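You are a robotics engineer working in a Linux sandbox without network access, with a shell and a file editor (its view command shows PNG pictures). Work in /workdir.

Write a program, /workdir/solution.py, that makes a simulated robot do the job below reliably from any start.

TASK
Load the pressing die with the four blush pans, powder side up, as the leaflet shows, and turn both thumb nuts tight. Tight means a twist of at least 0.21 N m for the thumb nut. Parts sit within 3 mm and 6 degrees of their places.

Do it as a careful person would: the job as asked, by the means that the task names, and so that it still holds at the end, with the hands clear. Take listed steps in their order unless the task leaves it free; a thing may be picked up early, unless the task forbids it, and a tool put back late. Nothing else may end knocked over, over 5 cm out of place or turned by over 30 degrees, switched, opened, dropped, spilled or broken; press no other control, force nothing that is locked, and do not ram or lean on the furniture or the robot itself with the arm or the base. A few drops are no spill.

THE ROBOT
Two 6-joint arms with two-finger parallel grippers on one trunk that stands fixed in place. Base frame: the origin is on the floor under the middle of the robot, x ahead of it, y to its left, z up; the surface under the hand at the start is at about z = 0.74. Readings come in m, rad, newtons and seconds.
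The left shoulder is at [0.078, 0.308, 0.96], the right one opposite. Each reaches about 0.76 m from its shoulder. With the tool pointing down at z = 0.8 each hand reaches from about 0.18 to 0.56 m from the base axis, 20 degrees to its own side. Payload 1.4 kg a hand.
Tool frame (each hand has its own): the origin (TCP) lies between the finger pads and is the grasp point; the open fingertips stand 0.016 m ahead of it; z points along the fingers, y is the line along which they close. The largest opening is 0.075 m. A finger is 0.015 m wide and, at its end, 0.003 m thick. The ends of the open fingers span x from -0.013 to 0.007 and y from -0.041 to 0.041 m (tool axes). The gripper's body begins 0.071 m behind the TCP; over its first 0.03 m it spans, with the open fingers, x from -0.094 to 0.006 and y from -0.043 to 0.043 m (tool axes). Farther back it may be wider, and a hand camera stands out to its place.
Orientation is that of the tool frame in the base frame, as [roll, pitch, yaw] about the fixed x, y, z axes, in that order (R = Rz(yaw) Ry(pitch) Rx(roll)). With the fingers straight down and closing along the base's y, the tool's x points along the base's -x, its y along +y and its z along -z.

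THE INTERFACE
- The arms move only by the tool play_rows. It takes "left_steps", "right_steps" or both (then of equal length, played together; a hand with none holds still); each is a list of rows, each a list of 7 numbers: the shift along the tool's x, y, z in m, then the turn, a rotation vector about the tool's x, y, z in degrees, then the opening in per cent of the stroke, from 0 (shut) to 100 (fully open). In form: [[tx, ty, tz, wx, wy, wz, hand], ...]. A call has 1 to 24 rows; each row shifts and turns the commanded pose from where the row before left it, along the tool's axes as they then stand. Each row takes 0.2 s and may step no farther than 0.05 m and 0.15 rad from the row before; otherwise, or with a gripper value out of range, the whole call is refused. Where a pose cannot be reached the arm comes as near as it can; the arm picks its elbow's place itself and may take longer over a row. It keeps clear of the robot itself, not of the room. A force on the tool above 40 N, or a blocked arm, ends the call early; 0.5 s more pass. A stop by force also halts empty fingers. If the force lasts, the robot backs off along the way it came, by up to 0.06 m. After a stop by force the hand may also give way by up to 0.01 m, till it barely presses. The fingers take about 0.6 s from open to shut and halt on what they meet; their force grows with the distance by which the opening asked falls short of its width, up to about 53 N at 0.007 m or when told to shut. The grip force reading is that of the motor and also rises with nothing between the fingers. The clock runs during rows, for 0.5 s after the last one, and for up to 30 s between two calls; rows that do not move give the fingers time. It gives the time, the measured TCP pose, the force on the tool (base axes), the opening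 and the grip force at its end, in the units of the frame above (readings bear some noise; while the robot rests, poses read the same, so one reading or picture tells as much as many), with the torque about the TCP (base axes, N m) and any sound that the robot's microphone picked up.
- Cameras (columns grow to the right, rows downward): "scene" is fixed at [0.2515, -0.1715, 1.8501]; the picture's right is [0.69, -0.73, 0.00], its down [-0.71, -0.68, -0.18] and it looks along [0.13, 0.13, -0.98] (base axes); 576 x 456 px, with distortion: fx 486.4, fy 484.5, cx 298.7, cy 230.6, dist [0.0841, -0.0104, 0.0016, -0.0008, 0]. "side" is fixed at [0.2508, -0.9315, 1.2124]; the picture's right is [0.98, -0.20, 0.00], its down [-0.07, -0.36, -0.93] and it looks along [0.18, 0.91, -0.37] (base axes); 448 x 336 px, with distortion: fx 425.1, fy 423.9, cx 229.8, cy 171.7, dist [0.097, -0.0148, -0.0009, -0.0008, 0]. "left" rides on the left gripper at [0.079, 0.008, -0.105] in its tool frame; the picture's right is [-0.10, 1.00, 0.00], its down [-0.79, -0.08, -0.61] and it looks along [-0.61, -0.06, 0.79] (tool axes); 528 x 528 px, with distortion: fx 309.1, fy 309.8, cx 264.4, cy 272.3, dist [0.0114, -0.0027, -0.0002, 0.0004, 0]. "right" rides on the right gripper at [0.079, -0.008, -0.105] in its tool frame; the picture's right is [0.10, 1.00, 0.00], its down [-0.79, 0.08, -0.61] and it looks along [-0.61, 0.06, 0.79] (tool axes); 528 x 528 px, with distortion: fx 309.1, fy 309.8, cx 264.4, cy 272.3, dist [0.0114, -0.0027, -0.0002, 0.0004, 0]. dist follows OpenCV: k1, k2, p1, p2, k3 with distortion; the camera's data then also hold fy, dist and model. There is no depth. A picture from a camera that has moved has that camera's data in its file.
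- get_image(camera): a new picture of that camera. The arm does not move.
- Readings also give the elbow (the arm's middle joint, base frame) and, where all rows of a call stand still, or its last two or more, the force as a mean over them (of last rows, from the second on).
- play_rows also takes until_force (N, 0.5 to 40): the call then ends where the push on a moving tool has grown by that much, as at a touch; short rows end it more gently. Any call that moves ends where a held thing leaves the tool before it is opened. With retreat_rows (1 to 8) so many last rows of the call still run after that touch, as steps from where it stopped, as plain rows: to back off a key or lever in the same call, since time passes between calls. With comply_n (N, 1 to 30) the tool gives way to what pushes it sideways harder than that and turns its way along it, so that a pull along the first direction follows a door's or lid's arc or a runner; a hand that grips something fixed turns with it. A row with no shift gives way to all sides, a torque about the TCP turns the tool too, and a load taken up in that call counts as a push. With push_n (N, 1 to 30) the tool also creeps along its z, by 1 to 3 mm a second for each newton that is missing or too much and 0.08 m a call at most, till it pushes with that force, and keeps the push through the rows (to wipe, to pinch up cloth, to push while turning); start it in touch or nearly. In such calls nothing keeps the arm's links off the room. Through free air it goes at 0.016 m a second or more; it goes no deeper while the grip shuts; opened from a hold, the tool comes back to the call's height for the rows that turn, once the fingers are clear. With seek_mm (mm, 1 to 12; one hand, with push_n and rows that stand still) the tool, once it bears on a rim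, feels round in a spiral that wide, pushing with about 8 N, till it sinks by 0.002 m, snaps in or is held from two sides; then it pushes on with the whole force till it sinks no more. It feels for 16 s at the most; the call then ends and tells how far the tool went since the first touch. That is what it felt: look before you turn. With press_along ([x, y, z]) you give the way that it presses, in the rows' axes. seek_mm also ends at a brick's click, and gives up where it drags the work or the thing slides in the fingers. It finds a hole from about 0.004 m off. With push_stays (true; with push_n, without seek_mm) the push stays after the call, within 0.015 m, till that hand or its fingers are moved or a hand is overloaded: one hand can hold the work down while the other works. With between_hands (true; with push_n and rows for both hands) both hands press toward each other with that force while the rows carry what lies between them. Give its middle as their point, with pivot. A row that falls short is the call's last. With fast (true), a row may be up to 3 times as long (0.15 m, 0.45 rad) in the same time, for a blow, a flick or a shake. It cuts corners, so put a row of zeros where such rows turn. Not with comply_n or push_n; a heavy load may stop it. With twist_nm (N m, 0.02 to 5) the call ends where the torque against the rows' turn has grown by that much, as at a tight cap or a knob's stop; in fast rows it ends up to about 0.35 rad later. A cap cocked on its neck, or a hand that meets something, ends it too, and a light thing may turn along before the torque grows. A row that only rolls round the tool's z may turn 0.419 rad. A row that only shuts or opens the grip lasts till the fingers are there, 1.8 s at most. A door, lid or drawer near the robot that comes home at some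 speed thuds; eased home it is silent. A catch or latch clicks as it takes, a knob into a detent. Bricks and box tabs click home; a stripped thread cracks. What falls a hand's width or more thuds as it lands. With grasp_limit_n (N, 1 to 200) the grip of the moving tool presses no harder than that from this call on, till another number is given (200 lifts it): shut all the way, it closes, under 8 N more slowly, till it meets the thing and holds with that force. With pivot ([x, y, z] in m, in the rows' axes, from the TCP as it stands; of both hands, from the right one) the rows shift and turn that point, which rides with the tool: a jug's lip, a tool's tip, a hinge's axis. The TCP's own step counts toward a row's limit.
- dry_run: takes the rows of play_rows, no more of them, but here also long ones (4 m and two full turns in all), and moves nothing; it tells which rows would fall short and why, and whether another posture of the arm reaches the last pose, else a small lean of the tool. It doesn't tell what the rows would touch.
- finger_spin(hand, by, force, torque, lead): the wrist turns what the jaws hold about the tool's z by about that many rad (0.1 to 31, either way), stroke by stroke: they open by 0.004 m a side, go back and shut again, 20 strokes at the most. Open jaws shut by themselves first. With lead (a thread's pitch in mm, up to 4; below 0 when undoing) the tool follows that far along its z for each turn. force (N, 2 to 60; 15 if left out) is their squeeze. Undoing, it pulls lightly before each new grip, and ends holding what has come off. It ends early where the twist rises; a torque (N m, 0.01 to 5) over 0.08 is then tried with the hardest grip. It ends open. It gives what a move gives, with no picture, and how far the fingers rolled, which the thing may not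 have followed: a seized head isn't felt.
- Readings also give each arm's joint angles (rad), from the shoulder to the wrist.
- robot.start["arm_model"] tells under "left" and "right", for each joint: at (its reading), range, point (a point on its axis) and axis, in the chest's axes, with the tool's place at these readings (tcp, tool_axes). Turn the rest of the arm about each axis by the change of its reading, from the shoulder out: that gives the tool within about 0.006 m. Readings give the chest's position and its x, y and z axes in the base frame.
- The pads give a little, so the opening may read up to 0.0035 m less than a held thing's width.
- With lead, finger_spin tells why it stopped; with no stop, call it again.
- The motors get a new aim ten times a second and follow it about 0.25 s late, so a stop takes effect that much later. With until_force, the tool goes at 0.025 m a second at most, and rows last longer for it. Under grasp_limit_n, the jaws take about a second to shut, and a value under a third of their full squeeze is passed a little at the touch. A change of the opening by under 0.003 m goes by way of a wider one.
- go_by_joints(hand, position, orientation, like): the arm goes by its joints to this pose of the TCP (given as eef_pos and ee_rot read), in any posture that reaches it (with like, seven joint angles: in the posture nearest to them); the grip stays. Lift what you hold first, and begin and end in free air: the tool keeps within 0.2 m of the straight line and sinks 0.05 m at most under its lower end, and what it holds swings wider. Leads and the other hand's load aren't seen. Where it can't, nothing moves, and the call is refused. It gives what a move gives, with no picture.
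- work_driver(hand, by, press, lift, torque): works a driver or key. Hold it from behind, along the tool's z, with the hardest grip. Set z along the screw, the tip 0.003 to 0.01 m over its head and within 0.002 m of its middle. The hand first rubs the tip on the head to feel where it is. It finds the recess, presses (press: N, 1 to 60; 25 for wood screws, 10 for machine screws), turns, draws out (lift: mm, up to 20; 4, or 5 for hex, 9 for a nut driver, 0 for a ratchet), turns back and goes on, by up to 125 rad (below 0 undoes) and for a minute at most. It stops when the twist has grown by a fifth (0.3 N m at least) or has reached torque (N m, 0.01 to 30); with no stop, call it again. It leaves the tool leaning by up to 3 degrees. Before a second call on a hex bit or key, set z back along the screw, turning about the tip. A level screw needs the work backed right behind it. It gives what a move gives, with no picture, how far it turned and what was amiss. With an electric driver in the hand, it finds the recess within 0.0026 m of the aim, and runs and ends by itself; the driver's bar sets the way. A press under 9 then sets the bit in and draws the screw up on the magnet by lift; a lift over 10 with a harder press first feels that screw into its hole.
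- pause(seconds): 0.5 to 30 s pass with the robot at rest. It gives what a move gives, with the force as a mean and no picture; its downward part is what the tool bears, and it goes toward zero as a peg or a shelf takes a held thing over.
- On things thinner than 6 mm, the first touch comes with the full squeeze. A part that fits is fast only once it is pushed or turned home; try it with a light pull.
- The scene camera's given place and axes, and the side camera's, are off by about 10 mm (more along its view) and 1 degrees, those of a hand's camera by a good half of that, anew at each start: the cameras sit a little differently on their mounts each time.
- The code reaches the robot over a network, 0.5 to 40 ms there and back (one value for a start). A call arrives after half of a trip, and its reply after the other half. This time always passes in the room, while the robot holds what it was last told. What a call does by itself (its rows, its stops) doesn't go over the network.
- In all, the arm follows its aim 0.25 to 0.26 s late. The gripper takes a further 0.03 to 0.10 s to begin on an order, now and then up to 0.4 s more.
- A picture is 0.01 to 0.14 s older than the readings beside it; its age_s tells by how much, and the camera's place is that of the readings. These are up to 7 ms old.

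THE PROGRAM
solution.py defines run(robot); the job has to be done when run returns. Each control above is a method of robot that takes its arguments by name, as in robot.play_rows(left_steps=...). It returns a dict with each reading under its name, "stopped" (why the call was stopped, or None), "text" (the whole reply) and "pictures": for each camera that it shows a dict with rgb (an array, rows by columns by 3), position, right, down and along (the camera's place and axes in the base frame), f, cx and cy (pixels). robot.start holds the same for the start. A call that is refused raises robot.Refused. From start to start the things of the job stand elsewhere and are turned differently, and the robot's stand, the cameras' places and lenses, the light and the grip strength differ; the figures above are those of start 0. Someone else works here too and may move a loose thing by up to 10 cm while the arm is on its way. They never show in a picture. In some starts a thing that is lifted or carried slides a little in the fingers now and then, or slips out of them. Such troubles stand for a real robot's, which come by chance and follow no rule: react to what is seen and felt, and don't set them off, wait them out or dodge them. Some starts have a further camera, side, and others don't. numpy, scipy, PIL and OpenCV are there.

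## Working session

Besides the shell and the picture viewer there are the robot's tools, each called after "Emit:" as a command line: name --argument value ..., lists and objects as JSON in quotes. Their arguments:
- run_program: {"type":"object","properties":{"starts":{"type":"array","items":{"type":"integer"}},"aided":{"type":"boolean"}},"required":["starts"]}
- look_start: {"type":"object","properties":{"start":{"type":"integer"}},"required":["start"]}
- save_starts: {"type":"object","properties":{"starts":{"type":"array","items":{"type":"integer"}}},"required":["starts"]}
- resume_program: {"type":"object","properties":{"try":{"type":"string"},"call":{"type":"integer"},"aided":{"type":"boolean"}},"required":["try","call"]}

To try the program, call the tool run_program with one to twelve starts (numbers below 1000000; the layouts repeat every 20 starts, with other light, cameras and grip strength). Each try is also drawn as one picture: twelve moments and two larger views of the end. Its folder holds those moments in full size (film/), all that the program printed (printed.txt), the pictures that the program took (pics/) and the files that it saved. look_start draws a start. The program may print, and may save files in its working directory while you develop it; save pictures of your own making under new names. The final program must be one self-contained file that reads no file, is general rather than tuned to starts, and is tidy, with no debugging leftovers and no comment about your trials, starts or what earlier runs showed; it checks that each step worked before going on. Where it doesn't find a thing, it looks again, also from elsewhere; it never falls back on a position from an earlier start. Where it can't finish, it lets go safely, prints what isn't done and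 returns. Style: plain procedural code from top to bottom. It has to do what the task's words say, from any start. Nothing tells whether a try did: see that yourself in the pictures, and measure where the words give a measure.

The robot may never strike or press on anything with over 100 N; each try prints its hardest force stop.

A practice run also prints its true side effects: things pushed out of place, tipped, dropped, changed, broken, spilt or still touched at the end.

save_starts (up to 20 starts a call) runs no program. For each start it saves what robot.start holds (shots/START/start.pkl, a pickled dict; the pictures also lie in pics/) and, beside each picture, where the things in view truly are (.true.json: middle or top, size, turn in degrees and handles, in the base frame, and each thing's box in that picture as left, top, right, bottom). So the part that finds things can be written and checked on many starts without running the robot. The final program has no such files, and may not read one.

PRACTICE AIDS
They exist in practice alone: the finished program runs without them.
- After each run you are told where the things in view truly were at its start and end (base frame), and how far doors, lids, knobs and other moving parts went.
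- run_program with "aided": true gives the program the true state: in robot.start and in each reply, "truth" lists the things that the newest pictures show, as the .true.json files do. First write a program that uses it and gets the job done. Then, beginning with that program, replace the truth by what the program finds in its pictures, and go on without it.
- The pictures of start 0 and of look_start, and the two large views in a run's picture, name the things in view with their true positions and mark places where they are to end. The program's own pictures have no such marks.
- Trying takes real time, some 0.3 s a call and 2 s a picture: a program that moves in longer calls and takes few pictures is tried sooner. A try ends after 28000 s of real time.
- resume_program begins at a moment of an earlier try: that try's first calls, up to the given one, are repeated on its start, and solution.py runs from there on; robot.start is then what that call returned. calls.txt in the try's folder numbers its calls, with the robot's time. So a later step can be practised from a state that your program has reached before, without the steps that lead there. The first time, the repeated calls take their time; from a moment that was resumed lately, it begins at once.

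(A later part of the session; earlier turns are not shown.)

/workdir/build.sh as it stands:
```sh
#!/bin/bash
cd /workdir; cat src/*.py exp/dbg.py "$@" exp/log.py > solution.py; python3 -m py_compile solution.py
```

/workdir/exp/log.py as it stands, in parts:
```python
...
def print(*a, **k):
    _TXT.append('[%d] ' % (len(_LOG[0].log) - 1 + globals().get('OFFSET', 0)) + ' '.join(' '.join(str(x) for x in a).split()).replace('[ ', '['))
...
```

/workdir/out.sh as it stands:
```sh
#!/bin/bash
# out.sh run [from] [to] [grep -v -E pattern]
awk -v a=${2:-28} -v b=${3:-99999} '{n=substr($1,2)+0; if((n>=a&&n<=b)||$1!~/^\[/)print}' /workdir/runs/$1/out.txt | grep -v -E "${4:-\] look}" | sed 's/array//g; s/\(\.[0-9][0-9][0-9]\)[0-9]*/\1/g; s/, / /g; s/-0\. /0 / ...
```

```bash
cd /workdir && cat src/60_grasp.py src/65_handle.py
```

```text
# ---------------------------------------------------------------- choosing grasps
# A grasp is a dict: "G" is the tool's pose in the thing's own axes as it lies, and "held" once it is gripped;
# "width" is what lies between the pads, "gap" the opening on the way there.

PAD = np.array([-0.0015, 0.0, 0.011])
TIP_CORNERS = np.array([[0.0051, 0.0, 0.0166], [-0.006, 0.0, 0.0166]])
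# How far down a part the fingertips reach, from its middle.
TIP_LEVEL = {"blush pan": -0.001, "brass punch": -0.001, "thrust collar": -0.0028, "thumb nut": -0.005}


def pad_at(point, R):
    return pose(np.array(point) - R @ PAD, R)


def round_grasp(kind, heading, lean, short=0.0):
    """Across a round part, this much short of its middle."""
    R = tool_axes(heading, lean)
    end = np.sign(np.cos(lean)) * (abs(np.cos(lean)) > 0.45)
    height = end * (TIP_LEVEL[kind] + min(short, 0.001) - np.min(end * (TIP_CORNERS - PAD) @ R[2]))
    return pad_at([-short * np.cos(heading), -short * np.sin(heading), height], R)


def askew(thing, grasps, skews):
    """The grasps turned about the upright by each of these angles; the thing swivels into line as the fingers shut."""
    turned = []
    for grasp, skew in itertools.product(grasps, skews):
        pad = apply(grasp["held"], PAD)
        G = pose(pad, turn(place(thing)[2, :3] * skew * DEG)) @ shifted(grasp["held"], -pad)
        turned.append(dict(grasp, G=G, skew=skew, cost=grasp["cost"] + abs(skew) / (8 if thing["kind"] in SMALL_PARTS else 5),
                           gap=grasp["width"] + grasp.get("slack", 0.013) + 0.0004 * abs(skew)))
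    return turned


def from_nearer_shoulder(thing):
    return min(((place(thing)[:3, 3] - arm_root(hand)) * [1, 1, 0] for hand in HANDS), key=np.linalg.norm)


def round_grasps(thing):
    """A part at arm's length gets a finer choice: also short of its middle, or askew."""
    kind, T, out, grasps = thing["kind"], place(thing), from_nearer_shoulder(thing), []
    far = np.linalg.norm(out) > 0.63
    spin = inverse(T) @ spun_toward(T, out if abs(T[2, 2]) > 0.99 else -UP)
    for lean in range(-180, 180, 2 if far or T[2, 2] < -0.9 else 6):
        for heading in range(0, 360, 15):
            ahead = (T @ spin)[:3, :3] @ tool_axes(heading * DEG, lean * DEG)[:, 2]
            if ahead[2] < -0.5 and (ahead @ unit(out) > 0.4 or not far):
                grasps += [{"held": spin @ round_grasp(kind, heading * DEG, lean * DEG, short), "width": 2 * HALF[kind][0], "like": (lean, short),
                            "cost": min(abs(lean - 15) / 18, 1.8) + 700 * short} for short in ((0.0, 0.002, 0.004) if far else (0.0,))]
        if kind != "blush pan" and abs(T[2, 2]) < 0.3:
            grasps += [{"held": spin @ pad_at([0, 0, 0], tool_axes(lean * DEG, 0, side * np.pi / 2)), "width": 2 * HALF[kind][2], "like": side,
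                        "cost": 2.5} for side in (1, -1)]
    return askew(thing, grasps, (0, -10, 10, -20, 20) if far and abs(T[2, 2]) < 0.95 else (0,))


def plate_grasps(thing):
    """Across the plate's width, at arm's length also askew; the thin nest plate also by the web between two pockets."""
    half, thin, grasps = HALF[thing["kind"]], thing["kind"] == "nest plate", []
    for lean, heading in itertools.product([*range(-24, 43, 6), 45], (0, 180)):
        if thin and lean >= 0:
            R = tool_axes(heading * DEG, lean * DEG)
            height = 0.0003 - half[2] - np.min((TIP_CORNERS - PAD) @ R[2])
            grasps += [{"held": pad_at([0, y, height], R), "width": 0.0114, "cost": abs(lean - 21) / 30 + 20 * abs(y)} for y in (-0.042, 0.0, 0.042)]
        for y, bank, z in itertools.product(np.arange(-4, 5) * 0.019, (-27, -21, -15, -8, 0, 8, 15, 21, 27), (0.001, 0.0035, 0.006)):
            if z < half[2]:
                grasps.append({"held": pad_at([0, y, z], tool_axes((heading + 90) * DEG, lean * DEG, bank * DEG)),
                               "width": 2 * (half[0] * np.cos(bank * DEG) + half[2] * abs(np.sin(bank * DEG))), "slack": 0.013 - 0.0002 * abs(bank),
                               "cost": 2 * thin + abs(lean - 21) / 30 + 25 * abs(y) + abs(bank) / 25 + 100 * z})
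    far = np.linalg.norm(from_nearer_shoulder(thing)) > 0.6
    return askew(thing, [dict(grasp, like=k) for k, grasp in enumerate(grasps)], (0, -6, 6, -12, 12) if far else (0,))


def hover(T, share=1.0):
    return shifted(T, share * (0.025 * UP - 0.022 * T[:3, 2]))


def grip_room(world, T, gap, without, berth=0.007):
    """How much room the open gripper has at a pose; its housing has to keep a wider berth than its fingers."""
    points = gripper_points(round(gap, 3))
    tips = points[:, 2] > -0.02
    return min(room(world, apply(T, points[tips]), without), room(world, apply(T, points[~tips]), without) - berth)


def strain(arm, poses, margin=0.0):
    """Cost of how near these poses come to the end of the arm's range; None if one comes nearer than the margin."""
    least = 1.0
    for T in poses:
        q, spare = readings_for(arm, T)
        least = min(least, spare)
        if least < margin:
            return None
    return 0.008 / max(least, 0.004) + 400 * max(0.004 - least, 0) + 0.15 * abs(q[5])


def turns_of(kind):
    return [pose(R=turn(UP * yaw)) for yaw in np.arange(0, 360, 10 if kind in SMALL_PARTS else 180) * DEG]


def way_in(world, hand, thing, G, width, seat, margin):
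    """Cost and pose of the thing for the best way to put it on its seat as it is held; None if there is none."""
    drop = POST_TOP + BOARD_TOP + 0.015 - seat[2, 3] if SHAPES[thing["kind"]][0]["holes"] else 0.025
    ways = []
    for spin in turns_of(thing["kind"]) if G[2, 2] < -0.6 and -0.73 + 30 * margin < G[2, 0] < 0.1 else ():
        cost = strain(world[hand], [shifted(seat @ spin @ G, UP * drop), seat @ spin @ G], margin - 0.003)
        if cost is not None:
            eye = apply(inverse(place(world["die"])) @ seat @ spin @ G, world["cameras"][hand]["T"][:3, 3])
            rim = apply(inverse(place(world["die"])) @ seat, SHAPES[thing["kind"]][0]["rim"][:, :3])
            hidden = np.any([hidden_by(post, rim, eye, 0.001) for post in SHAPES["die"][3:]], 0)
            ways.append((cost + 3 * hidden.mean(), seat @ spin))
    beneath = [other for other in world["things"] if other is thing or other["kind"] == "die" or other["parent"] is world["die"] and other["kind"] in PLATES]
    best = None
    for cost, T in sorted(ways, key=lambda way: way[0]):
        if best is None or cost < best[0]:
            free = grip_room(world, T @ G, width + 0.004, beneath)
            lift, gap = (0.0, width - 0.004) if thing["kind"] == "guide plate" else (0.004, width + 0.004)
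            if free > margin - 0.001 and grip_room(world, shifted(T @ G, lift * UP), gap, [thing]) > margin:
                cost += 250 * max(0.005 - free, 0)
                best = (cost, T) if best is None or cost < best[0] else best
    return best


def open_places(world, thing):
    """Level, empty places where a thing can be put down to be gripped anew."""
    size = HALF[thing["kind"]][:2] + 0.025 * (thing["kind"] in SMALL_PARTS)
    patch = corners(*[np.linspace(-half, half, 3 + int(half / 0.045) * 4) for half in size], [0])[:, :2]
    found = []
    for x, y, _ in apply(place(world["board"]), corners(np.arange(-0.25, 0.03, 0.02), np.arange(-0.28, 0.29, 0.02), [0])):
        ground = ground_height(world, patch + [x, y], [thing])
        if np.ptp(ground) < 0.002 and ground[0] < BOARD_TOP + 0.003:
            free = room(world, np.column_stack([patch + [x, y], ground + 0.005]), [thing], floor=False)
            found.append((np.hypot(x - 0.36, y) - 3 * free + (free < 0.005), np.array([x, y, ground[0]])))
    places = []
    for _, point in sorted(found, key=lambda entry: entry[0]):
        if all(np.linalg.norm(point - other) > 0.07 for other in places):
            places.append(point)
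    return places[:7]


def way_down(world, hand, thing, G, width, places):
    """Cost and pose of the thing for the best way to put it down: upright if that can be, a plate in line with the die; None if there is none."""
    kind, arm = thing["kind"], world[hand]
    facing = inverse(spun_toward(pose(), np.cross(G[:3, 1], UP) + 1e-3 * G[:3, 2]))
    attitudes = [(0, 0, 3 if kind in SMALL_PARTS else 9)]
    if kind in SMALL_PARTS:
        attitudes += [(0, side * tilt, 3 + tilt / 12) for tilt in (10, 20) for side in (1, -1)]
        attitudes += [(0, 90, 7), (0, -90, 7)] + [(90, 0, 7), (-90, 0, 7)] * (kind != "blush pan") + [(0, 180, 16)]
    for roll, pitch, price in attitudes:
        R = turn(np.array([roll, pitch, 0]) * DEG) @ facing[:3, :3]
        if R[2] @ G[:3, 2] > -0.55:
            continue
        ways = []
        for (rank, point), yaw in itertools.product(enumerate(places), np.arange(0, 360, 30) * DEG):
            out = point - arm_root(hand)
            T = pose(point - UP * (SURFACE[kind] @ R[2]).min(), turn(UP * (yaw + np.arctan2(out[1], out[0]))) @ R)
            cost = strain(arm, [T @ G, hover(T @ G)]) if np.hypot(*out[:2]) < 0.53 else None
            if cost is not None:
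                cost += 4 * abs(T[0, 1]) if kind in PLATES else (abs(R[2, 2]) < 0.5) * (1 + unit(out[:2]) @ T[:2, 2])
                ways.append((price + cost + 0.2 * rank + 2 * thing["times put down"], T))
        for cost, T in sorted(ways, key=lambda way: way[0])[:12]:
            points = apply(T, SURFACE[kind])
            if (grip_room(world, T @ G, width + 0.012, [thing], 0.004) > 0.0002 and room(world, points, [thing], False) > 0.008
                    and np.ptp(ground_height(world, points[:, :2], [thing])) < 0.002):
                return cost, at_rest(world, thing, T)
    return None


def line_of_sight(world, hand, P):
    """Points between the hand's camera, shortly before the pose P, and what it is to grip there."""
    return np.linspace(apply(hover(P, 0.4), world["cameras"][hand]["T"][:3, 3]), apply(P, PAD), 20)[:16] - 0.004 * UP


def neighbours(world, hand, P, gap, others):
    """How far other parts are from the gripper on its way to the pose P, or from its camera's line of sight."""
    points = np.vstack([apply(hover(P, share), gripper_points(round(gap, 3))) for share in (0, 0.5)] + [line_of_sight(world, hand, P)])
    points = points[points[:, 2] < P[2, 3] + 0.04]
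    return np.array([outside(SHAPES[other["kind"]][0], apply(inverse(place(other)), points)).min() for other in others])


def plan_grasp(world, thing, seat):
    """The cheapest grasp that puts the thing on its seat, if it has one, or else brings it to a free place; None if there is none.

    The grasp also names the small parts that are "in the way" and have to go first."""
    T, options, known, places = place(thing), [], {}, None
    others = [other for other in lying_about(world, [thing]) if other["kind"] in SMALL_PARTS and other["parent"] is None
              and apart(T, place(other))[0] < 0.22]
    for grasp, hand in itertools.product(round_grasps(thing) if thing["kind"] in SMALL_PARTS else plate_grasps(thing), HANDS):
        P = T @ grasp["G"]
        cost = strain(world[hand], [P, hover(P)], -0.0045) if P[2, 2] < -0.5 and joints_for(hand, P)[1] > -0.03 else None
        if cost is not None:
            tried = sum(h == hand and apart(P, F)[0] < 0.01 and apart(P, F)[1] < 0.3 for h, F in world["failed grasps"])
            options.append((grasp["cost"] + cost + 2 * abs(P[2, 1]) + tried + 0.5 * (hand != world["working"]), hand, grasp))
    best = (np.inf, None)
    for direct, (cost, hand, grasp) in itertools.product((True, False)[seat is None:], sorted(options, key=lambda option: option[0])):
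        like, P, gap = (direct, hand, grasp["like"]), T @ grasp["G"], grasp["gap"]
        if cost + known.get(like, 0.2 if direct else 3.2 if thing["kind"] in SMALL_PARTS else 9.2) >= best[0]:
            continue
        if grasp["skew"] and thing["kind"] in PLATES and room(world, apply(P @ inverse(grasp["held"]), SURFACE[thing["kind"]]) + 0.008 * UP, [thing]) < 0.005:
            continue
        if min(grip_room(world, P, gap, [thing] + others, 0.002) + 0.0005, grip_room(world, hover(P, 0.5), gap, [thing] + others) - 0.002) < 0:
            continue
        near = neighbours(world, hand, P, gap, others)
        free = min([*near, room(world, apply(P, gripper_points(round(gap, 3))), [thing] + others, False)])
        cost += 300 * np.clip(0.007 - free, 0, 0.007) + 3 * np.sum(near < 0.001) - 500 * min(grip_room(world, P, gap, [thing] + others), 0)
        cost += 2 * (room(world, line_of_sight(world, hand, P), [thing] + others, False) < 0 and thing["kind"] in SMALL_PARTS)
        if like not in known:
            if direct:
                way = way_in(world, hand, thing, grasp["held"], grasp["width"], seat_pose(world, seat), 0.0005)
            else:
                places = open_places(world, thing) if places is None else places
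                way = way_down(world, hand, thing, grasp["held"], grasp["width"], places)
            known[like] = np.inf if way is None else way[0]
        if cost + known[like] < best[0]:
            best = (cost + known[like], {**grasp, "hand": hand, "in the way": [other for other, d in zip(others, near) if d < 0.001]})
            best[1]["cost"] = best[0]  #dbg
    return best[1]


# ---------------------------------------------------------------- picking up and letting go

SQUEEZE = {"blush pan": 30.0}
SLIDE = {kind: np.array([0.001] * 3 + ([0.03, 0.03, 0.0] if kind in SMALL_PARTS else [0.015, 0.04, 0.015])) for kind in SHAPES}


def other_hand(hand):
    return HANDS[hand == "left"]


def work_with(world, hand):
    world["working"] = hand
    return park(world, other_hand(hand))


def holding(world, hand):
    arm = world[hand]
    if arm["load"] is not None and arm["gap"] < 0.6 * arm["width"]:
        lose(world, hand)
    return arm["load"] is not None


def lose(world, hand):
    """The hand's load is gone, nobody knows where."""
    arm = world[hand]
    print("The", arm["load"]["kind"], "slipped from the fingers.")
    attach(world, arm["load"], None)
    world["failed grasps"].append((hand, arm["gripped"]))
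    arm["load"]["known"], arm["load"] = False, None


def approach(world, thing, seat):
    """Bring a hand over a thing, following it if it lies elsewhere; gives the grasp, or None."""
    grasp = plan_grasp(world, thing, seat)
    for _ in range(4):
        if grasp is None or grasp["in the way"]:
            return grasp
        hand, before = grasp["hand"], place(thing)
        print("pick", thing["kind"], hand, before[:3, 3].round(3), hl(before @ grasp["G"]), "cost %.1f" % grasp["cost"])  #dbg
        work_with(world, hand)
        set_opening(world, hand, max(grasp["gap"], 0.045) if thing["kind"] in SMALL_PARTS else grasp["gap"])
        if not travel(world, hand, hover(before @ grasp["G"])):
            world["failed grasps"].append((hand, before @ grasp["G"]))
            return None
        shot = look(world, hand, [thing])
        there = review(world, shot, thing)
        take_stock(world, shot)
        if not there:
            return None
        if apart(before, place(thing))[0] < 0.003 and apart(before, place(thing))[1] < 0.06:
            return grasp
        grasp = plan_grasp(world, thing, seat)
        if grasp is not None and grasp["hand"] == hand and np.less(apart(world[hand]["T"], hover(place(thing) @ grasp["G"])), (0.01, 0.2)).all():
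            return grasp
    return None


def pick_up(world, thing, grasp):
    """Grip a thing from its hover and lift it a little; False if the hand doesn't hold it then."""
    hand = grasp["hand"]
    arm = world[hand]
    set_opening(world, hand, grasp["gap"])
    float_to(world, hand, hover(place(thing) @ grasp["G"], 0.4))
    shot = look(world, hand, [thing])
    if not measure(world, shot, [thing], (5, 3), 0.45):
        world["failed grasps"].append((hand, place(thing) @ grasp["G"]))
        review(world, shot, thing)
        return False
    T = place(thing) @ grasp["G"]
    stretched = readings_for(arm, T)[1] < 0.004
    glide(world, hand, T, 0.003 if stretched else 0.005, hold=3 * stretched)
    if not stretched or arm["T"][2, 3] > T[2, 3] + 0.001:
        settle(world, hand, T)
    open_to(world, hand, 0.0, grasp_limit_n=SQUEEZE.get(thing["kind"], 200.0))
    print("gripped gap %.1f of %.1f" % (arm["gap"] * 1000, grasp["width"] * 1000), "off", ((arm["T"] - T)[:3, 3] * 1000).round(1), arm["force"])  #dbg
    if not -0.006 < arm["gap"] - grasp["width"] < 0.004:
        world["failed grasps"].append((hand, T))
        open_to(world, hand, grasp["gap"])
        float_to(world, hand, hover(T))
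        review(world, look(world, hand, [thing]), thing)
        return False
    attach(world, thing, arm)
    thing["T"] = shifted(thing["T"], [0, -apply(thing["T"] @ grasp["G"], PAD)[1], 0]) @ grasp["G"] @ inverse(grasp["held"])
    loosen(world, thing, 0.5 * SLIDE[thing["kind"]])
    arm.update(load=thing, width=grasp["width"], gripped=T)
    glide(world, hand, shifted(T, 0.012 * UP), 0.004)
    float_to(world, hand, hover(T))
    return see_load(world, hand)


def see_load(world, hand):
    """Measure how the load lies in the fingers, where it may have slid; False if it is gone."""
    load = world[hand]["load"]
    if not holding(world, hand):
        return False
    before = load["T"]  #dbg
    shot, slide_by, slot = look(world, hand), SLIDE[load["kind"]], load["slot"]
    off, share = misfit(world, shot, load, place(load), slide_by)
    if share > 0.5 and off < 3:
        loosen(world, load, slide_by * np.clip(0.5 * off - 0.3, 0.1, 1))
        measure(world, shot, [load], enough=0.4)
    else:
        P, along_pads = world["P"], adjoint(inverse(load["T"]) @ pose(PAD)) * [0.001, 0, 0.001, 0, 0.06, 0]
        for size in (1.5, 4, 8):
            world["P"] = P.copy()
            world["P"][slot, slot] += np.diag(slide_by ** 2) + size ** 2 * along_pads @ along_pads.T
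            if find_again(world, shot, [load], enough=max(0.5, min(share, 0.7) - 0.05)):
                break
        else:
            world["P"] = P
    print(" load off %.1f share %.2f" % (off, share), load["match"], mm(twist_of(load["T"] @ inverse(before))), "gap %.1f" % (world[hand]["gap"] * 1000))  #dbg
    return holding(world, hand)


def let_go(world, hand, more=0.012):
    arm = world[hand]
    if arm["load"] is not None:
        attach(world, arm["load"], None)
        arm["load"] = None
    open_to(world, hand, arm["gap"] + more, grasp_limit_n=200.0)
```

```bash
cd /workdir && cat src/70_insert.py src/75_nuts.py
```

```text
# ---------------------------------------------------------------- seating a part
# A seat is a dict: the kind of part, its pose "T" in the die's axes, and the "thing" that sits there, if any.
# "entry" is how far above the seat the part meets the rim that guides it, "release" how far above it the fingers open.

STACK = [("nest plate", (0.0,), 0.025, 0.0677, 0.0005), ("blush pan", POCKETS, 0.027, 0.006, 0.0027),
         ("guide plate", (0.0,), 0.035, 0.0617, 0.0), ("brass punch", POCKETS, 0.045, 0.01, 0.0005),
         ("pressure bar", (0.0,), 0.064, 0.0317, 0.0), ("thrust collar", POSTS, 0.075, 0.0197, 0.0005),
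         ("thumb nut", POSTS, 0.0885, 0.0102, 0.0072)]


def new_seats():
    return [{"kind": kind, "T": pose([0, y, z]), "entry": entry, "release": release, "thing": None, "twist": 0.0}
            for kind, ys, z, entry, release in STACK for y in ys[::-1]]


def seat_pose(world, seat):
    return place(world["die"]) @ seat["T"]


def tool_over(world, hand, seat, lift):
    """The tool pose that holds the load this far above its seat."""
    return shifted(seat_pose(world, seat), lift * UP) @ inverse(world[hand]["load"]["T"])


def off_seat(world, thing, seat):
    """How far a thing lies from its seat, in the die's axes, and its tilt."""
    T = inverse(place(world["die"])) @ place(thing)
    return T[:3, 3] - seat["T"][:3, 3], np.arccos(np.clip(T[2, 2], -1, 1))


def pressing(arm):
    """How far the tool's aim lies below it."""
    return arm["read"][2, 3] - arm["aim"][2, 3]


def rub(world, hand, T, radius, yaw):
    """Aim the tool at T by way of small circles, and of turns to and fro about the upright, pressing now more and now less."""
    path = []
    for k in range(1, 24):
        size = min(k / 14, (23 - k) / 4, 1)
        step = size * np.array([radius * np.cos(k), radius * np.sin(k), 0.0012 * (1 + np.sin(1.7 * k))])
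        path.append(readings_for(world[hand], pose(T[:3, 3] + step, turn(UP * size * yaw * np.sin(0.62 * k)) @ T[:3, :3]))[0])
    return play(world, hand, path)


def line_up(world, hand, seat):
    """Hold the load just over the rim that guides it; False if it is lost, or can't be brought there."""
    for _ in range(4):
        if not holding(world, hand):
            return False
        T = tool_over(world, hand, seat, seat["entry"] + 0.004)
        if readings_for(world[hand], T)[1] < -0.005 or apart(world[hand]["T"], T)[1] > 0.3:
            return False
        float_to(world, hand, T, 0.003)
        if not see_load(world, hand):
            return False
        miss, tilt = off_seat(world, world[hand]["load"], seat)
        print(" line", mm(miss), round(tilt, 2))  #dbg
        if np.hypot(*miss[:2]) < 0.001 and tilt < 0.05:
            break
    return np.hypot(*miss[:2]) < 0.004 and tilt < 0.12


def lower(world, hand, seat):
    """Lower the load onto its seat, rubbing it in where it bears on a rim; False if it won't go."""
    arm, entry = world[hand], seat["entry"]
    for attempt in range(3 if seat["kind"] in SMALL_PARTS else 7):
        if not line_up(world, hand, seat):
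            return False
        height, stuck = entry, 0
        for _ in range(30):
            depth = 0.003 if stuck else 0.004 if height > entry - 0.005 else 0.007
            T = tool_over(world, hand, seat, max(min(height, entry + 0.001) - depth, seat["release"] - 0.0015))
            if rub(world, hand, T, 0.001 + 0.001 * stuck, 0.008 * stuck * (seat["kind"] in PLATES)) if stuck else glide(world, hand, T, 0.002):
                break
            stuck = stuck + 1 if pressing(arm) > 0.0022 else 0
            if (stuck or not holding(world, hand)) and not see_load(world, hand):
                return False
            *aside, height = off_seat(world, arm["load"], seat)[0]
            print(" low", attempt, stuck, mm([*aside, height]), "lag", mm((arm["read"] - arm["aim"])[:3, 3]), arm["force"].round())  #dbg
            if height < seat["release"] + (np.clip(entry - seat["release"] - 0.006, 0.002, 0.005) if stuck else 0.0007):
                if np.hypot(*aside) < 0.004:
                    return True
                break
            if stuck > 3 or stuck and height > entry - 0.002 and np.hypot(*aside) > 0.0015 + 0.0005 * attempt:
                break
    return False


def withdraw(world, hand):
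    T = world[hand]["T"]
    glide(world, hand, shifted(T, 0.012 * UP), 0.004)
    float_to(world, hand, hover(T))


def check_seat(world, shot, thing, seat):
    """Whether the picture shows the thing properly on its seat; then it is noted there."""
    T = seat_pose(world, seat)
    off, share = misfit(world, shot, thing, T, SLIDE[thing["kind"]])
    off *= np.linalg.norm(T[:3, 3] - place(shot["camera"])[:3, 3]) / shot["lens"][0]
    print("seated?", thing["kind"], mm(off), round(share, 2), round(likeness(world, shot, thing, T, 0.001), 2))  #dbg
    if shot["placed"] and share > 0.55 and off < 0.0016:
        set_body(world, thing, T, [0.0004] * 3 + [0.003] * 3, world["die"])
        seat["thing"] = thing
    return seat["thing"] is thing


def insert(world, hand, seat):
    """Put the hand's load on its seat, and see that it sits there."""
    thing = world[hand]["load"]
    if not (travel(world, hand, tool_over(world, hand, seat, seat["entry"] + 0.014)) and see_load(world, hand) and lower(world, hand, seat)):
        return
    let_go(world, hand, 0.008)
    withdraw(world, hand)
    if not check_seat(world, look(world, hand, [thing]), thing, seat):
        shot = look_at(world, hand, place(thing)[:3, 3], [thing])
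        if shot is not None and not check_seat(world, shot, thing, seat):
            loosen(world, thing, 4 * SLIDE[thing["kind"]])
            thing["known"] = find_again(world, shot, [thing], enough=0.6)


def put_down(world, hand):
    """Put the load down in a free place, or else back where it lay, to be gripped anew."""
    arm = world[hand]
    thing = arm["load"]
    thing["times put down"] += 1
    if room(world, apply(place(thing), SURFACE[thing["kind"]])) < 0.003:
        glide(world, hand, shifted(arm["T"], UP * np.clip(BOARD_TOP + POST_TOP + 0.015 - place(thing)[2, 3], 0.01, 0.08)), 0.004)
    way = way_down(world, hand, thing, inverse(thing["T"]), arm["width"], open_places(world, thing)) if holding(world, hand) else None
    for goal in ([] if way is None else [way[1]]) + [arm["gripped"] @ thing["T"]]:
        if holding(world, hand) and travel(world, hand, hover(goal @ inverse(thing["T"]))) and see_load(world, hand):
            goal = max(goal, at_rest(world, thing, goal), key=lambda T: T[2, 3])
            T = goal @ inverse(thing["T"])
            print("put down", goal[:3, 3], goal[:3, 2], hl(T))  #dbg
            if apart(arm["T"], T)[1] < 0.2:
                glide(world, hand, shifted(T, 0.004 * UP), 0.005)
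                settle(world, hand, shifted(T, 0.0005 * UP), 0.001, 2)
                let_go(world, hand)
                withdraw(world, hand)
                review(world, look(world, hand, [thing]), thing)


# ---------------------------------------------------------------- the thumb nuts

PITCH, NUT_GAP, NEARLY_HOME = 0.00125, 0.048, 0.0018
SNUG, TIGHT = 0.17, 0.36


def round_post(T, yaw, G):
    """The tool pose of the grasp G on a nut at T, turned by this angle."""
    return T @ pose(R=turn(UP * yaw)) @ G


def sweep_of(world, hand, nut, T, G, margin):
    """The widest range of turns about a post (first and last, clockwise) through which the hand can hold the grasp G on a nut at T."""
    best, first = (0.0, 0.0), None
    for yaw in np.arange(180, -181, -6) * DEG:
        P = round_post(T, yaw, G)
        if strain(world[hand], [P, shifted(P, 0.02 * UP)], margin) is None or grip_room(world, P, NUT_GAP, [nut]) < 0.003:
            first = None
        else:
            first = yaw if first is None else first
            best = max(best, (first, yaw), key=lambda ends: ends[0] - ends[1])
    excess = max(best[0] - best[1] - 140 * DEG, 0) / 2
    return best[0] - excess, best[1] + excess


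def swing(world, hand, T, G, first, last, step=0.14, **options):
    """Take the tool round the post from one turn to another, ending gently."""
    yaws = np.linspace(first, last, int(abs(last - first) / step) + 2)
    yaws = [*yaws[1:-1], 0.3 * yaws[-2] + 0.7 * last, last]
    return play(world, hand, [readings_for(world[hand], round_post(T, yaw, G))[0] for yaw in yaws], **options)


def yaw_of(T, near):
    return near + wrap(np.arctan2(T[1, 0], T[0, 0]) - near)


def twist_on(world, hand, T):
    """The twist with which the hand turns the nut at T home."""
    arm = world[hand]
    return world["reply"][hand + "_wrist_torque"][2] + np.cross(arm["T"][:3, 3] - T[:3, 3], arm["force"])[2]


def post_frame(world, seat, lift):
    return pose(seat_pose(world, seat)[:3, 3] + lift * UP)


def see_nut(world, hand, nut, seat, may_move=False):
    """Measure how far above its seat the nut is; False if the pictures don't show it square on its post."""
    for attempt, spread in enumerate((0.001, 0.002, 0.002)[:2 + may_move]):
        set_body(world, nut, post_frame(world, seat, seat["lift"]), [0.0002, 0.0002, spread, 0.003, 0.003, 0], world["die"])
        unsure = [world["pressure bar"]] * (seat["lift"] < NEARLY_HOME - 0.0003)
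        shot = look(world, hand, unsure) if attempt < 2 else look_at(world, hand, place(nut)[:3, 3], unsure)
        if shot is not None and shot["placed"] and measure(world, shot, [nut], (6, 4, 2.5), 0.5):
            seat["lift"] = float(off_seat(world, nut, seat)[0][2])
            print(" nut", round(nut["match"], 2), mm(seat["lift"]))  #dbg
            return True
    print("no nut", nut.get("match"))  #dbg
    return False


def start_nut(world, hand, seat):
    """Set the held nut on its post with a first turn, and run it down."""
    nut = world[hand]["load"]
    spin = inverse(spun_toward(pose(), np.cross(nut["T"][1, :3], UP)))
    for margin in (0.012, 0.007, 0.003):
        first, last = sweep_of(world, hand, nut, post_frame(world, seat, 0.005), spin @ inverse(nut["T"]), margin)
        if first - last > 0.7:
            break
    if first > last:
        seat["T"][:3, :3] = place(world["die"])[:3, :3].T @ turn(UP * first) @ spin[:3, :3]
    if travel(world, hand, tool_over(world, hand, seat, seat["entry"] + 0.014)) and see_load(world, hand) and lower(world, hand, seat):
        seat["lift"] = float(off_seat(world, nut, seat)[0][2])
        if first > last:
            swing(world, hand, post_frame(world, seat, seat["lift"] - 0.002), spin @ inverse(nut["T"]), first, last, twist_nm=0.25)
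        let_go(world, hand)
        withdraw(world, hand)
        thread_nut(world, hand, nut, seat)


def thread_nut(world, hand, nut, seat):
    """Run a nut that is thought to sit on its post down the thread; it counts as missing if that fails."""
    seat["thing"] = nut
    if not (see_nut(world, hand, nut, seat, may_move=True) and run_down(world, seat)):
        attach(world, nut, None)
        nut["known"], seat["thing"] = False, None
    return nut["known"]


def straddle(world, seat):
    """Bring the open fingers of the hand that can turn it best round a nut; gives the hand, its grasp and its sweep, or None."""
    T, options = post_frame(world, seat, seat["lift"]), []
    for hand, lean in itertools.product(HANDS, np.arange(12, 49, 6) * DEG):
        G = round_grasp("thumb nut", 0.0, lean)
        first, last = sweep_of(world, hand, seat["thing"], T, G, 0.008)
        options.append((first - last - lean + 0.3 * (hand == world["working"]), hand, G, first, last))
    _, hand, G, first, last = max(options, key=lambda option: option[0])
    print("straddle", hand, hl(G), first / DEG, last / DEG)  #dbg
    set_opening(world, hand, NUT_GAP)
    if first - last < 0.3 or not work_with(world, hand) or not travel(world, hand, hover(round_post(T, first, G), 0.7)):
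        return None
    come_down(world, hand, seat, G, first)
    return hand, G, first, last


def come_down(world, hand, seat, G, yaw):
    look(world, hand)
    float_to(world, hand, round_post(post_frame(world, seat, seat["lift"]), yaw, G), 0.005)


def grip_nut(world, hand, seat, G, yaw, squeeze):
    """Shut the fingers on a nut; where they miss it or ride on its top, they come down on it anew. False if they can't grip it."""
    arm = world[hand]
    for _ in range(3):
        P = round_post(post_frame(world, seat, seat["lift"]), yaw, G)
        if apart(arm["T"], P)[0] < 0.006:
            open_to(world, hand, 0.0, grasp_limit_n=squeeze)
            if abs(arm["gap"] - 2 * HALF["thumb nut"][0]) < 0.005:
                return True
        print("nut missed", mm((arm["T"] - P)[:3, 3]), mm(arm["gap"]))  #dbg
        open_to(world, hand, NUT_GAP)
        float_to(world, hand, shifted(arm["T"], 0.015 * UP))
        float_to(world, hand, hover(P, 0.6))
        come_down(world, hand, seat, G, yaw)
    return False


def run_down(world, seat):
    """Turn a nut, with a light grip, till it is nearly home; False if it isn't seen to go down its thread."""
    hold = straddle(world, seat)
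    if hold is None:
        return False
    hand, G, first, last = hold
    for _ in range(60):
        if not see_nut(world, hand, seat["thing"], seat) and seat["lift"] > 0.006 or seat["lift"] < NEARLY_HOME + 0.0002:
            break
        if not grip_nut(world, hand, seat, G, first, 20.0):
            break
        T, end = post_frame(world, seat, seat["lift"]), max(last, first - 2 * np.pi * (seat["lift"] - NEARLY_HOME) / PITCH)
        if swing(world, hand, shifted(T, -0.001 * UP), G, first, end, twist_nm=0.25):
            # It binds: turn it back with the hand.
            glide(world, hand, round_post(T, first, G), 0.02)
            open_to(world, hand, NUT_GAP)
        else:
            seat["lift"] -= float(PITCH * (first - end) / (2 * np.pi))
            open_to(world, hand, NUT_GAP)
            swing(world, hand, T, G, end, first, hold=1)
        allow_for_lag(world[hand])
    withdraw(world, hand)
    return seat["lift"] < 0.004


def stroke(world, hand, seat, G, first, last, twist):
    """Turn the gripped nut, in small steps once it bears, till it holds against this twist; gives the turn at which the hand ends."""
    T, yaw, felt, free = post_frame(world, seat, seat["lift"]), first, 0.0, twist <= SNUG
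    while yaw > last + 0.01 and seat["twist"] < twist:
        if free and yaw < first and felt < 0.11:
            free = not swing(world, hand, T, G, yaw, last, 0.06, twist_nm=0.25)
            yaw = last if free else yaw_of(world[hand]["T"] @ inverse(G), yaw)
        else:
            step = 0.04 if felt > 0.11 or yaw == first else 0.1
            swing(world, hand, T, G, yaw, yaw - step)
            yaw, free = yaw - step, free and felt < 0.11
        felt, before = twist_on(world, hand, T), felt
        seat["twist"] = min(felt, before)
        print(" t %.2f" % felt)  #dbg
    return yaw


def tighten(world, seat, twist, back_off=0.0):
    """Turn a nut on till it holds against this twist, then back by an angle; notes the twist that it holds."""
    hold = straddle(world, seat)
    if hold is None:
        return
    hand, G, first, last = hold
    seat["twist"], yaw = 0.0, first
    for _ in range(int(18 / (first - last)) + 1):
        see_nut(world, hand, seat["thing"], seat)
        if not grip_nut(world, hand, seat, G, first, 200.0):
            break
        yaw = stroke(world, hand, seat, G, first, last, twist)
        if seat["twist"] >= twist:
            break
        open_to(world, hand, NUT_GAP)
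        swing(world, hand, post_frame(world, seat, seat["lift"]), G, yaw, first, hold=1)
    print("tightened", round(seat["twist"], 2), mm(seat["lift"]))  #dbg
    if back_off and seat["twist"] >= twist:
        T, seat["twist"] = post_frame(world, seat, seat["lift"]), 0.0
        while back_off > 0.01:
            if yaw > first - 0.01:
                open_to(world, hand, NUT_GAP)
                swing(world, hand, T, G, first, last, hold=1)
                if not grip_nut(world, hand, seat, G, last, 200.0):
                    break
                yaw = last
            step = min(back_off, first - yaw)
            swing(world, hand, T, G, yaw, yaw + step)
            yaw, back_off = yaw + step, back_off - step
    open_to(world, hand, NUT_GAP)
    withdraw(world, hand)
```

```bash
cd /workdir && cat src/80_run.py; cat exp/log.py | head -150
```

```text
# ---------------------------------------------------------------- the job

def loose_parts(world, kind):
    return [thing for thing in lying_about(world) if thing["kind"] == kind and thing["parent"] is None]


def open_seats(world, kind):
    return [seat for seat in world["seats"] if seat["kind"] == kind and seat["thing"] is None]


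def nearer_hand(point):
    return HANDS[int(point[1] < 0)]


def look_again(world, thing):
    """Look at a thing from nearby."""
    hand = nearer_hand(place(thing)[:3, 3])
    work_with(world, hand)
    shot = look_at(world, hand, place(thing)[:3, 3], [thing])
    if shot is not None and shot["placed"]:
        review(world, shot, thing)
        take_stock(world, shot)


def found_seated(world, shot, thing, seat):
    """Whether the picture shows that a missing part has landed on this seat; then it is noted there."""
    if seat["kind"] != "thumb nut":
        return likeness(world, shot, thing, seat_pose(world, seat), 0.001) > 0.7 and check_seat(world, shot, thing, seat)
    score, seat["lift"] = max((likeness(world, shot, thing, post_frame(world, seat, 0.002 * k), 0.001), 0.002 * k) for k in range(6))
    return score > 0.8 and thread_nut(world, shot["name"], thing, seat)


def search(world, thing):
    """Look for a missing part, till one of its kind is at hand: where it was last, then from above, on the die and all over the table."""
    last, die = np.append(place(thing)[:2, 3], BOARD_TOP), apply(place(world["die"]), [0, 0, 0.03])
    hands = (nearer_hand(last), other_hand(nearer_hand(last)))
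    views = [(hands[0], last), ("scene", None), (hands[0], die), (hands[1], die)] + [(hand, k) for hand in hands[::-1] for k in range(len(OUTLOOKS))]
    print("search", thing["kind"], last)  #dbg
    for name, where in views:
        if name == "scene":
            shot = look(world, name) if all(park(world, hand) for hand in HANDS) else None
        else:
            work_with(world, name)
            shot = look_over(world, name, where) if np.ndim(where) == 0 else look_at(world, name, where, distance=0.27)
        if shot is not None and shot["placed"]:
            if name in HANDS and any(found_seated(world, shot, thing, seat) for seat in open_seats(world, thing["kind"])):
                return True
            take_stock(world, shot)
            if loose_parts(world, thing["kind"]):
                return True
    return False


def bring(world, seat):
    """One attempt to fetch a part of the seat's kind and seat it, to put it where it can be gripped better, or to clear the way to it."""
    thing = min(loose_parts(world, seat["kind"]), key=lambda thing: thing["times given up"] - place(thing)[1, 3])
    for _ in range(4):
        grasp = approach(world, thing, seat if thing["kind"] == seat["kind"] else None)
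        if grasp is None or not grasp["in the way"]:
            break
        thing = grasp["in the way"][0]
        print("in the way", thing["kind"])  #dbg
    if grasp is None or grasp["in the way"]:
        if thing["known"]:
            thing["times given up"] += 1
            look_again(world, thing)
        return
    hand = grasp["hand"]
    if pick_up(world, thing, grasp) and thing["kind"] == seat["kind"]:
        way = way_in(world, hand, thing, inverse(thing["T"]), world[hand]["width"], seat_pose(world, seat), -0.002)
        if way is not None:
            seat["T"] = inverse(place(world["die"])) @ way[1]
            if seat["kind"] == "thumb nut":
                start_nut(world, hand, seat)
            else:
                insert(world, hand, seat)
    for _ in range(3):
        if holding(world, hand):
            put_down(world, hand)


def fill(world, kind):
    """Fill the seats of one kind; False if that can't be done."""
    for _ in range(10 + 4 * len(open_seats(world, kind))):
        missing = [thing for thing in world["things"] if thing["kind"] == kind and not thing["known"]]
        if not open_seats(world, kind) or any(world[hand]["load"] is not None for hand in HANDS):
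            break
        if missing and not search(world, min(missing, key=lambda thing: apart(place(thing), place(world["die"]))[0])):
            break
        if loose_parts(world, kind):
            bring(world, open_seats(world, kind)[0])
    return not open_seats(world, kind)


def clamp(world):
    """Tighten the nuts in turn. The first one to bear levers the bar's other end up, so it is eased till the second bears too."""
    near, far = world["seats"][-2:]
    tighten(world, far, SNUG, back_off=110 * DEG)
    tighten(world, near, SNUG)
    for seat in (far, near, far):
        tighten(world, seat, TIGHT)
    for seat in (near, far):
        if seat["twist"] < TIGHT:
            tighten(world, seat, TIGHT)


def load_die(world):
    for kind, *_ in STACK:
        if not fill(world, kind):
            return
    clamp(world)


def finish(world):
    """Put down what is still held, take the hands away and tell what isn't done."""
    for hand in HANDS:
        if holding(world, hand):
            put_down(world, hand)
    for hand in sorted(HANDS, key=lambda hand: hand != world["working"]):
        park(world, hand)
    undone = [f"{len(open_seats(world, kind))} x {kind} not in place" for kind, *_ in STACK if open_seats(world, kind)]
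    undone += ["a thumb nut isn't tight" for seat in world["seats"][-2:] if seat["thing"] is not None and seat["twist"] < 0.25]
    print("Not done: " + "; ".join(undone) if undone else "The die is loaded; the nuts held %.2f and %.2f N m." % tuple(seat["twist"] for seat in world["seats"][-2:]))


def run(robot):
    world = new_world(robot)
    world["seats"] = new_seats()
    for hand in HANDS:
        park(world, hand)
    take_stock(world, look(world, "scene"))
    for hand in HANDS[::-1]:
        work_with(world, hand)
        for k in range(len(OUTLOOKS)):
            shot = look_over(world, hand, k)
            if shot is not None:
                take_stock(world, shot)
    if world["die"]["known"]:
        load_die(world)
    finish(world)

import pickle, traceback, os, time
class Logged:
    def __init__(s, r):
        s._r = r; s.start = r.start; s.Refused = r.Refused; s.log = [('start', {'offset': globals().get('OFFSET', 0)}, s._slim(r.start))]; s.snaps = {}
    def _slim(s, rep):
        out = dict(rep)
        out['pictures'] = {c: {k: (cv2.imencode('.png', v)[1] if k == 'rgb' else v) for k, v in p.items()} for c, p in (rep.get('pictures') or {}).items()}
        return out
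    def snap(s):
        if _W and s.log[-1][0] == 'get_image': s.snaps[len(s.log) - 1] = pickle.dumps(dict(_W[0], robot=None))
    def __getattr__(s, n):
        f = getattr(s._r, n)
        def g(**k):
            s.snap(); rep = f(**k); s.log.append((n, k, s._slim(rep)))
            for l in rep['text'].split('\n'):
                if 'sound' in l or 'heard' in l: print('SOUND', l)
            return rep
        return g
_LOG = [None]; _W = []
_run = run; _print = print; _TXT = []; _new_world = new_world
def new_world(robot):
    _W.append(_new_world(robot)); return _W[0]
def print(*a, **k):
    _TXT.append('[%d] ' % (len(_LOG[0].log) - 1 + globals().get('OFFSET', 0)) + ' '.join(' '.join(str(x) for x in a).split()).replace('[ ', '['))
def run(robot):
    r = Logged(robot); _LOG[0] = r
    try:
        _run(r)
    except Exception:
        _TXT.append(traceback.format_exc())
    finally:
        r.snap(); open('out.txt', 'w').write('\n'.join(_TXT) + '\n'); _print('\n'.join(_TXT[-1:])[-300:], 'cpu %d' % time.process_time())
        pickle.dump((r.log, r.snaps), open('log.pkl', 'wb'))
```

```bash
cd /workdir && ./out.sh 028_start60 343 420 'look|found' | head -60; echo; ./out.sh 028_start97 274 330 'look|found' | head -50; cat exp/dbg.py; cat resume.sh; cat tmp/ed.py
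```

```text
[343] seated? brass punch .5 .85 1.13
[343] pick pressure bar right [.653 -.063 .765] h84 l45 b-22 cost 10.4
[350] gripped gap 31.5 of 32.3 off [.8 -.1 .4] [-.9 -.78 1.53]
[353] load off 8.2 share .74 .600 [0 -.2 -.3 .9 0 -.4] gap 31.5
[355] load off 2.2 share .21 .300 [0 0 .1 0 -.2 -.1] gap 31.3
[357] load off 4.0 share .20 .300 [0 0 0 0 0 0] gap 31.3
[357] line [9.8 -6 39.4] .03
[359] load off 5.3 share .22 .300 [0 0 0 0 0 0] gap 31.3
[359] line [9.7 -4.7 38.3] .04
[361] load off 2.9 share .14 .300 [0 0 0 0 0 0] gap 31.3
[361] line [9.3 -4.3 38.7] .03
[363] load off 2.3 share .09 .867 [-1.9 -1 2.1 6.5 103.7 13.7] gap 31.3
[363] line [12.1 -1.3 33.7] .1
[366] load off 4.4 share .14 .867 [0 0 0 0 0 0] gap 31.3
[366] put down [.659 -.061 .768] [.009 .091 .995] h84 l45 b-21
[371] review pressure bar 1.57 [647.6 -51.6 765 ] [0 0 1] .0
[371] pick pressure bar right [.648 -.052 .765] h82 l42 b-21 cost 8.2
[380] gripped gap 31.3 of 32.3 off [0 -.8 0 ] [-.17 .04 .03]
[383] load off 4.4 share .74 .795 [.8 -.9 -.5 11 .7 -15.3] gap 31.3
[385] load off 2.8 share .20 .778 [-1.7 .1 .5 13.2 90.9 6.1] gap 31.3
[387] load off 3.9 share .45 .778 [0 0 0 0 0 0] gap 31.3
[387] line [13.1 -8.4 38.2] .05
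[389] load off 1.2 share .17 .903 [-.7 -.4 0 18.4 56.3 3 ] gap 31.3
[389] line [14.7 -4.8 35.7] .08
[391] load off 2.2 share .21 .903 [0 0 0 0 0 0] gap 29.5
[391] line [5.4 2.2 40.5] .04
[393] load off 1.8 share .19 .903 [0 0 0 0 0 0] gap 29.5
[393] line [5.4 2.1 40.4] .03
[395] load off 2.0 share .16 .903 [0 0 0 0 0 0] gap 29.5
[395] put down [.651 -.051 .772 ] [-.016 .127 .991] h82 l42 b-21
[400] review pressure bar 1.46 [633.4 -41.6 766 ] [0 0 1] .0
[400] pick pressure bar left [.633 -.041 .766] h-93 l30 b27 cost 12.3
[405] review pressure bar 1.08 [635.3 -38.2 766.2] [0 0 1] .0
[407] review pressure bar .9 [638 -51.4 760.8] [0 0 1] .0
[411] review pressure bar .65 [638.5 -45.9 765.1] [0 0 1] .0
[411] search pressure bar [.637 -.050 .752 ]
[413] pick pressure bar right [.631 -.043 .77 ] h85 l45 b-21 cost 11.4
[415] review pressure bar 1.33 [634.7 -33.3 763.3] [0 0 1] .0
[417] review pressure bar .54 [637.1 -39.2 766.9] [0 0 1] .0
[417] search pressure bar [.634 -.032 .752 ]
[419] pick pressure bar right [.635 -.041 .767] h79 l36 b-15 cost 12.9

[274] seated? brass punch .8 .86 1.12
[274] pick pressure bar right [.649 -.013 .765] h90 l42 b-22 cost 5.0
[280] gripped gap .0 of 32.3 off [7.3 6.1 10.6] [-2.7 -2.56 6.61]
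[283] review pressure bar 1.5 [656 2.3 764 ] [0 .01 1 ] .0
[283] pick pressure bar right [.656 .002 .764] h78 l45 b-15 cost 7.9
[292] gripped gap 32.0 of 32.1 off [1.5 1 .9] [2.03 .59 1.23]
[295] load off 6.5 share .46 .622 [-.2 -.3 -.3 1 .3 .2] gap 31.6
[297] load off .9 share .28 .622 [-.1 0 .1 .3 -.2 -.5] gap 29.3
[299] load off .9 share .23 .622 [0 0 0 0 0 -.1] gap 29.3
[299] line [-.5 -1.4 36.7] .01
[301] load off 1.5 share .27 .622 [0 0 0 0 0 0] gap 29.3
[301] line [-.2 -1 35.8] .0
[303] load off 3.4 share .29 .622 [0 0 0 0 0 0] gap 29.3
[303] line [.2 -.7 36.1] .01
[305] load off 3.5 share .27 .622 [0 0 0 0 0 0] gap 29.3
[305] low 0 1 [.7 .5 35.7] lag [0 .4 6.2] [-5 -3 5]
[307] load off 3.3 share .26 .622 [0 0 0 0 0 0] gap 29.3
[307] low 0 2 [.8 3.7 36.2] lag [1.3 3.1 6.1] [-3 -1 3]
[309] load off 3.7 share .26 .622 [0 0 0 0 0 0] gap 29.3
[309] line [0 3.4 36.3] .02
[311] load off 4.1 share .29 .622 [0 0 0 0 0 0] gap 29.3
[311] line [-.7 2.5 36.5] .01
[313] load off 3.7 share .24 .622 [0 0 0 0 0 0] gap 29.3
[313] line [-1.1 2.2 36.3] .01
[315] load off 3.2 share .32 .622 [0 0 0 0 0 0] gap 29.3
[315] line [-1.2 2.2 36.5] .01
[317] load off 2.9 share .26 .622 [0 0 0 0 0 0] gap 29.3
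[317] low 1 1 [-.6 3.3 35.4] lag [-.2 2.7 5.8] [-3 -1 4]
[319] load off 3.0 share .27 .622 [0 0 0 0 0 0] gap 29.3
[319] line [-1.4 1.8 36.7] .01
[321] load off 2.6 share .28 .622 [0 0 0 0 0 0] gap 29.3
[321] line [-1.4 1.7 36.4] .01
[323] load off 2.9 share .30 .622 [0 0 0 0 0 0] gap 29.3
[323] line [-.8 1 37 ] .0
[325] load off 3.1 share .26 .622 [0 0 0 0 0 0] gap 29.3
[325] line [-.6 .6 36.9] .0
[327] load off 3.2 share .26 .622 [0 0 0 0 0 0] gap 29.3
[327] low 2 1 [.1 1.8 35.4] lag [0 1.7 6 ] [-3 -1 8]
[329] load off 2.7 share .28 .622 [0 0 0 0 0 0] gap 29.3
[329] low 2 2 [1.1 2.4 36.2] lag [1.2 2.2 5.8] [-2 -1 9]
np.set_printoptions(precision=4,suppress=True,linewidth=200)
WEB=1
def hl(T):
    y=T[:3,1];hd=np.arctan2(-y[0],y[1]);R=turn([-np.arcsin(y[2]),0,0])@turn(-UP*hd)@T[:3,:3];return 'h%d l%d b%d'%(round(hd/DEG),round(np.arctan2(R[0,2],-R[2,2])/DEG),round(np.arcsin(y[2])/DEG))
def mm(v): return (np.asarray(v)*1000).round(1)
#!/bin/bash
# resume.sh RUN CALL [extra exp file]
cd /workdir; python3 - $1 $2 <<'P'
import pickle,sys,base64,zlib
log,snaps=pickle.load(open(f'runs/{sys.argv[1]}/log.pkl','rb'));off=log[0][1].get('offset',0)
open('tmp/snap.py','w').write("import pickle,zlib,base64\nOFFSET=%s\nSNAP=%r\n"%(sys.argv[2],base64.b64encode(zlib.compress(snaps[int(sys.argv[2])-off]))))
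P
./build.sh tmp/snap.py ${3:-exp/resume.py}
def sub(f,a,b):
    import glob
    f=glob.glob('/workdir/src/'+f+'*.py')[0] if '/' not in f else f
    s=open(f).read(); assert s.count(a)==1,(f,s.count(a),a); open(f,'w').write(s.replace(a,b,1))
def func(f,name,text):
    import glob,re
    f=glob.glob('/workdir/src/'+f+'*.py')[0]
    s=open(f).read(); m=re.search(r'^def '+name+r'\(.*?(?=^\S|\Z)',s,re.S|re.M)
    m=re.search(r'^def '+name+r'\([^\n]*\n(?:(?:[ \t][^\n]*)?\n)*',s,re.M); assert m,name
    open(f,'w').write(s[:m.start()]+(text.strip('\n')+'\n\n\n' if text.strip() else '')+s[m.end():])
```

```bash
cd /workdir && python3 - <<'E'
import pickle
log,_=pickle.load(open('runs/028_start91/log.pkl','rb'))
for i in (106,107,109,110):
    print(i, log[i][0], log[i][2]['stopped']); print(log[i][2]['text'][:700]); print('--')
E
ls exp tmp | head -120 | tr '\n' ' '
```

```text
106 get_image None
taken
--
107 play_rows None
clock: 174.8
left_eef_pos: [0.1987, 0.5409, 0.9988]
left_ee_rot: [3.108, 0.017, -2.285]
left_wrist_force: [-0.7, 0.4, -0.1]
left_wrist_torque: [0.0, -0.03, 0.02]
left_finger_gap: 0.016
left_gripper_force: 0.0
left_joint angles: [-1.007, 0.169, 0.0, 1.564, 1.386, 1.6, -0.15]
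left_elbow: [0.095, 0.355, 1.22]
right_eef_pos: [0.2976, -0.1758, 0.8157]
right_ee_rot: [-3.11, 0.595, -2.632]
right_wrist_force: [0.9, 0.9, 0.0]
right_wrist_torque: [-0.05, 0.01, 0.02]
right_finger_gap: 0.0445
right_gripper_force: 0.0
right_joint angles: [0.499, -0.089, 0.0, 2.716, -0.08, 1.597, -0.009]
right_elbow: [0.057, -0.302, 1.223]
right hand out of reach, approached as far as the arm can: row 1 (row 1: the arm wo
--
109 play_rows None
clock: 175.6
left_eef_pos: [0.1987, 0.5409, 0.9988]
left_ee_rot: [3.108, 0.017, -2.285]
left_wrist_force: [0.2, -0.3, 0.2]
left_wrist_torque: [0.01, 0.0, -0.02]
left_finger_gap: 0.016
left_gripper_force: 0.2
left_joint angles: [-1.007, 0.169, 0.0, 1.564, 1.386, 1.6, -0.15]
left_elbow: [0.095, 0.355, 1.22]
right_eef_pos: [0.2976, -0.1758, 0.8157]
right_ee_rot: [-3.11, 0.595, -2.632]
right_wrist_force: [1.0, -0.4, 1.2]
right_wrist_torque: [-0.01, -0.01, 0.0]
right_finger_gap: 0.0445
right_gripper_force: 0.0
right_joint angles: [0.499, -0.089, 0.0, 2.716, -0.08, 1.597, -0.009]
right_elbow: [0.057, -0.302, 1.223]
right hand out of reach, approached as far as the arm can: row 1 (row 1: the arm wo
--
110 play_rows None
clock: 178.4
left_eef_pos: [0.1987, 0.5408, 0.9988]
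left_ee_rot: [3.108, 0.017, -2.285]
left_wrist_force: [-0.1, -0.1, 0.9]
left_mean force: [0.09, 0.0, -0.02]
left_wrist_torque: [0.02, -0.03, 0.01]
left_finger_gap: 0.016
left_gripper_force: 0.0
left_joint angles: [-1.007, 0.169, 0.0, 1.564, 1.386, 1.6, -0.15]
left_elbow: [0.095, 0.355, 1.22]
right_eef_pos: [0.2975, -0.1756, 0.8157]
right_ee_rot: [-3.109, 0.595, -2.632]
right_wrist_force: [-0.1, 0.5, -0.2]
right_mean force: [0.05, 0.03, 0.07]
right_wrist_torque: [0.01, -0.05, 0.03]
right_finger_gap: 0.0
right_gripper_force: 44.5
right_joint angles: [0.499, -0.089, 0.0, 2.714, -0.08, 1.597, -0.009]
right_elbow: [0.057, -0.302, 1.223]
right jo
--
exp: basic.py dbg.py e1.py e2.py e3.py e4.py e5.py e6.py e7.py e8.py e_far.py log.py r1.py r_guide.py resume.py stretch.py  tmp: G.pkl V.pkl a.png a1.py b.png cal.pkl calls.py col.py col2.py ed.py g1.py geo.py m0.png m1.png m2.png m3.png m4.png o1 o1.txt o2 o2.txt prof reach.py s0.png s1.png s10.png s11.png s12.png s13.png s14.png s15.png s16.png s17.png s18.png s19.png s2.png s20.png s21.png s22.png s23.png s3.png s30.png s4.png s41.png s42.png s44.png s45.png s46.png s47.png s49.png s5.png s6.png s60.png s61.png s62.png s63.png s66.png s68.png s7.png s78.png s8.png s9.png snap.py sp.pkl src_bak26 src_bak27 t.py t1.py t2.py t3.py t4.py t5.py t6.py t7.py t_band.py t_end.py t_f.py t_far.py t_far2.py t_fit.py t_fit2.py t_fit3.py t_g.py t_leaf.py t_leaf2.py t_lock.py t_plan.py t_scene.py t_size.py t_sp.py t_survey.py t_true.py w12.pkl w13.pkl w15.pkl w19.pkl w2.pkl w23.pkl w3.pkl w30.pkl w41.pkl 
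```

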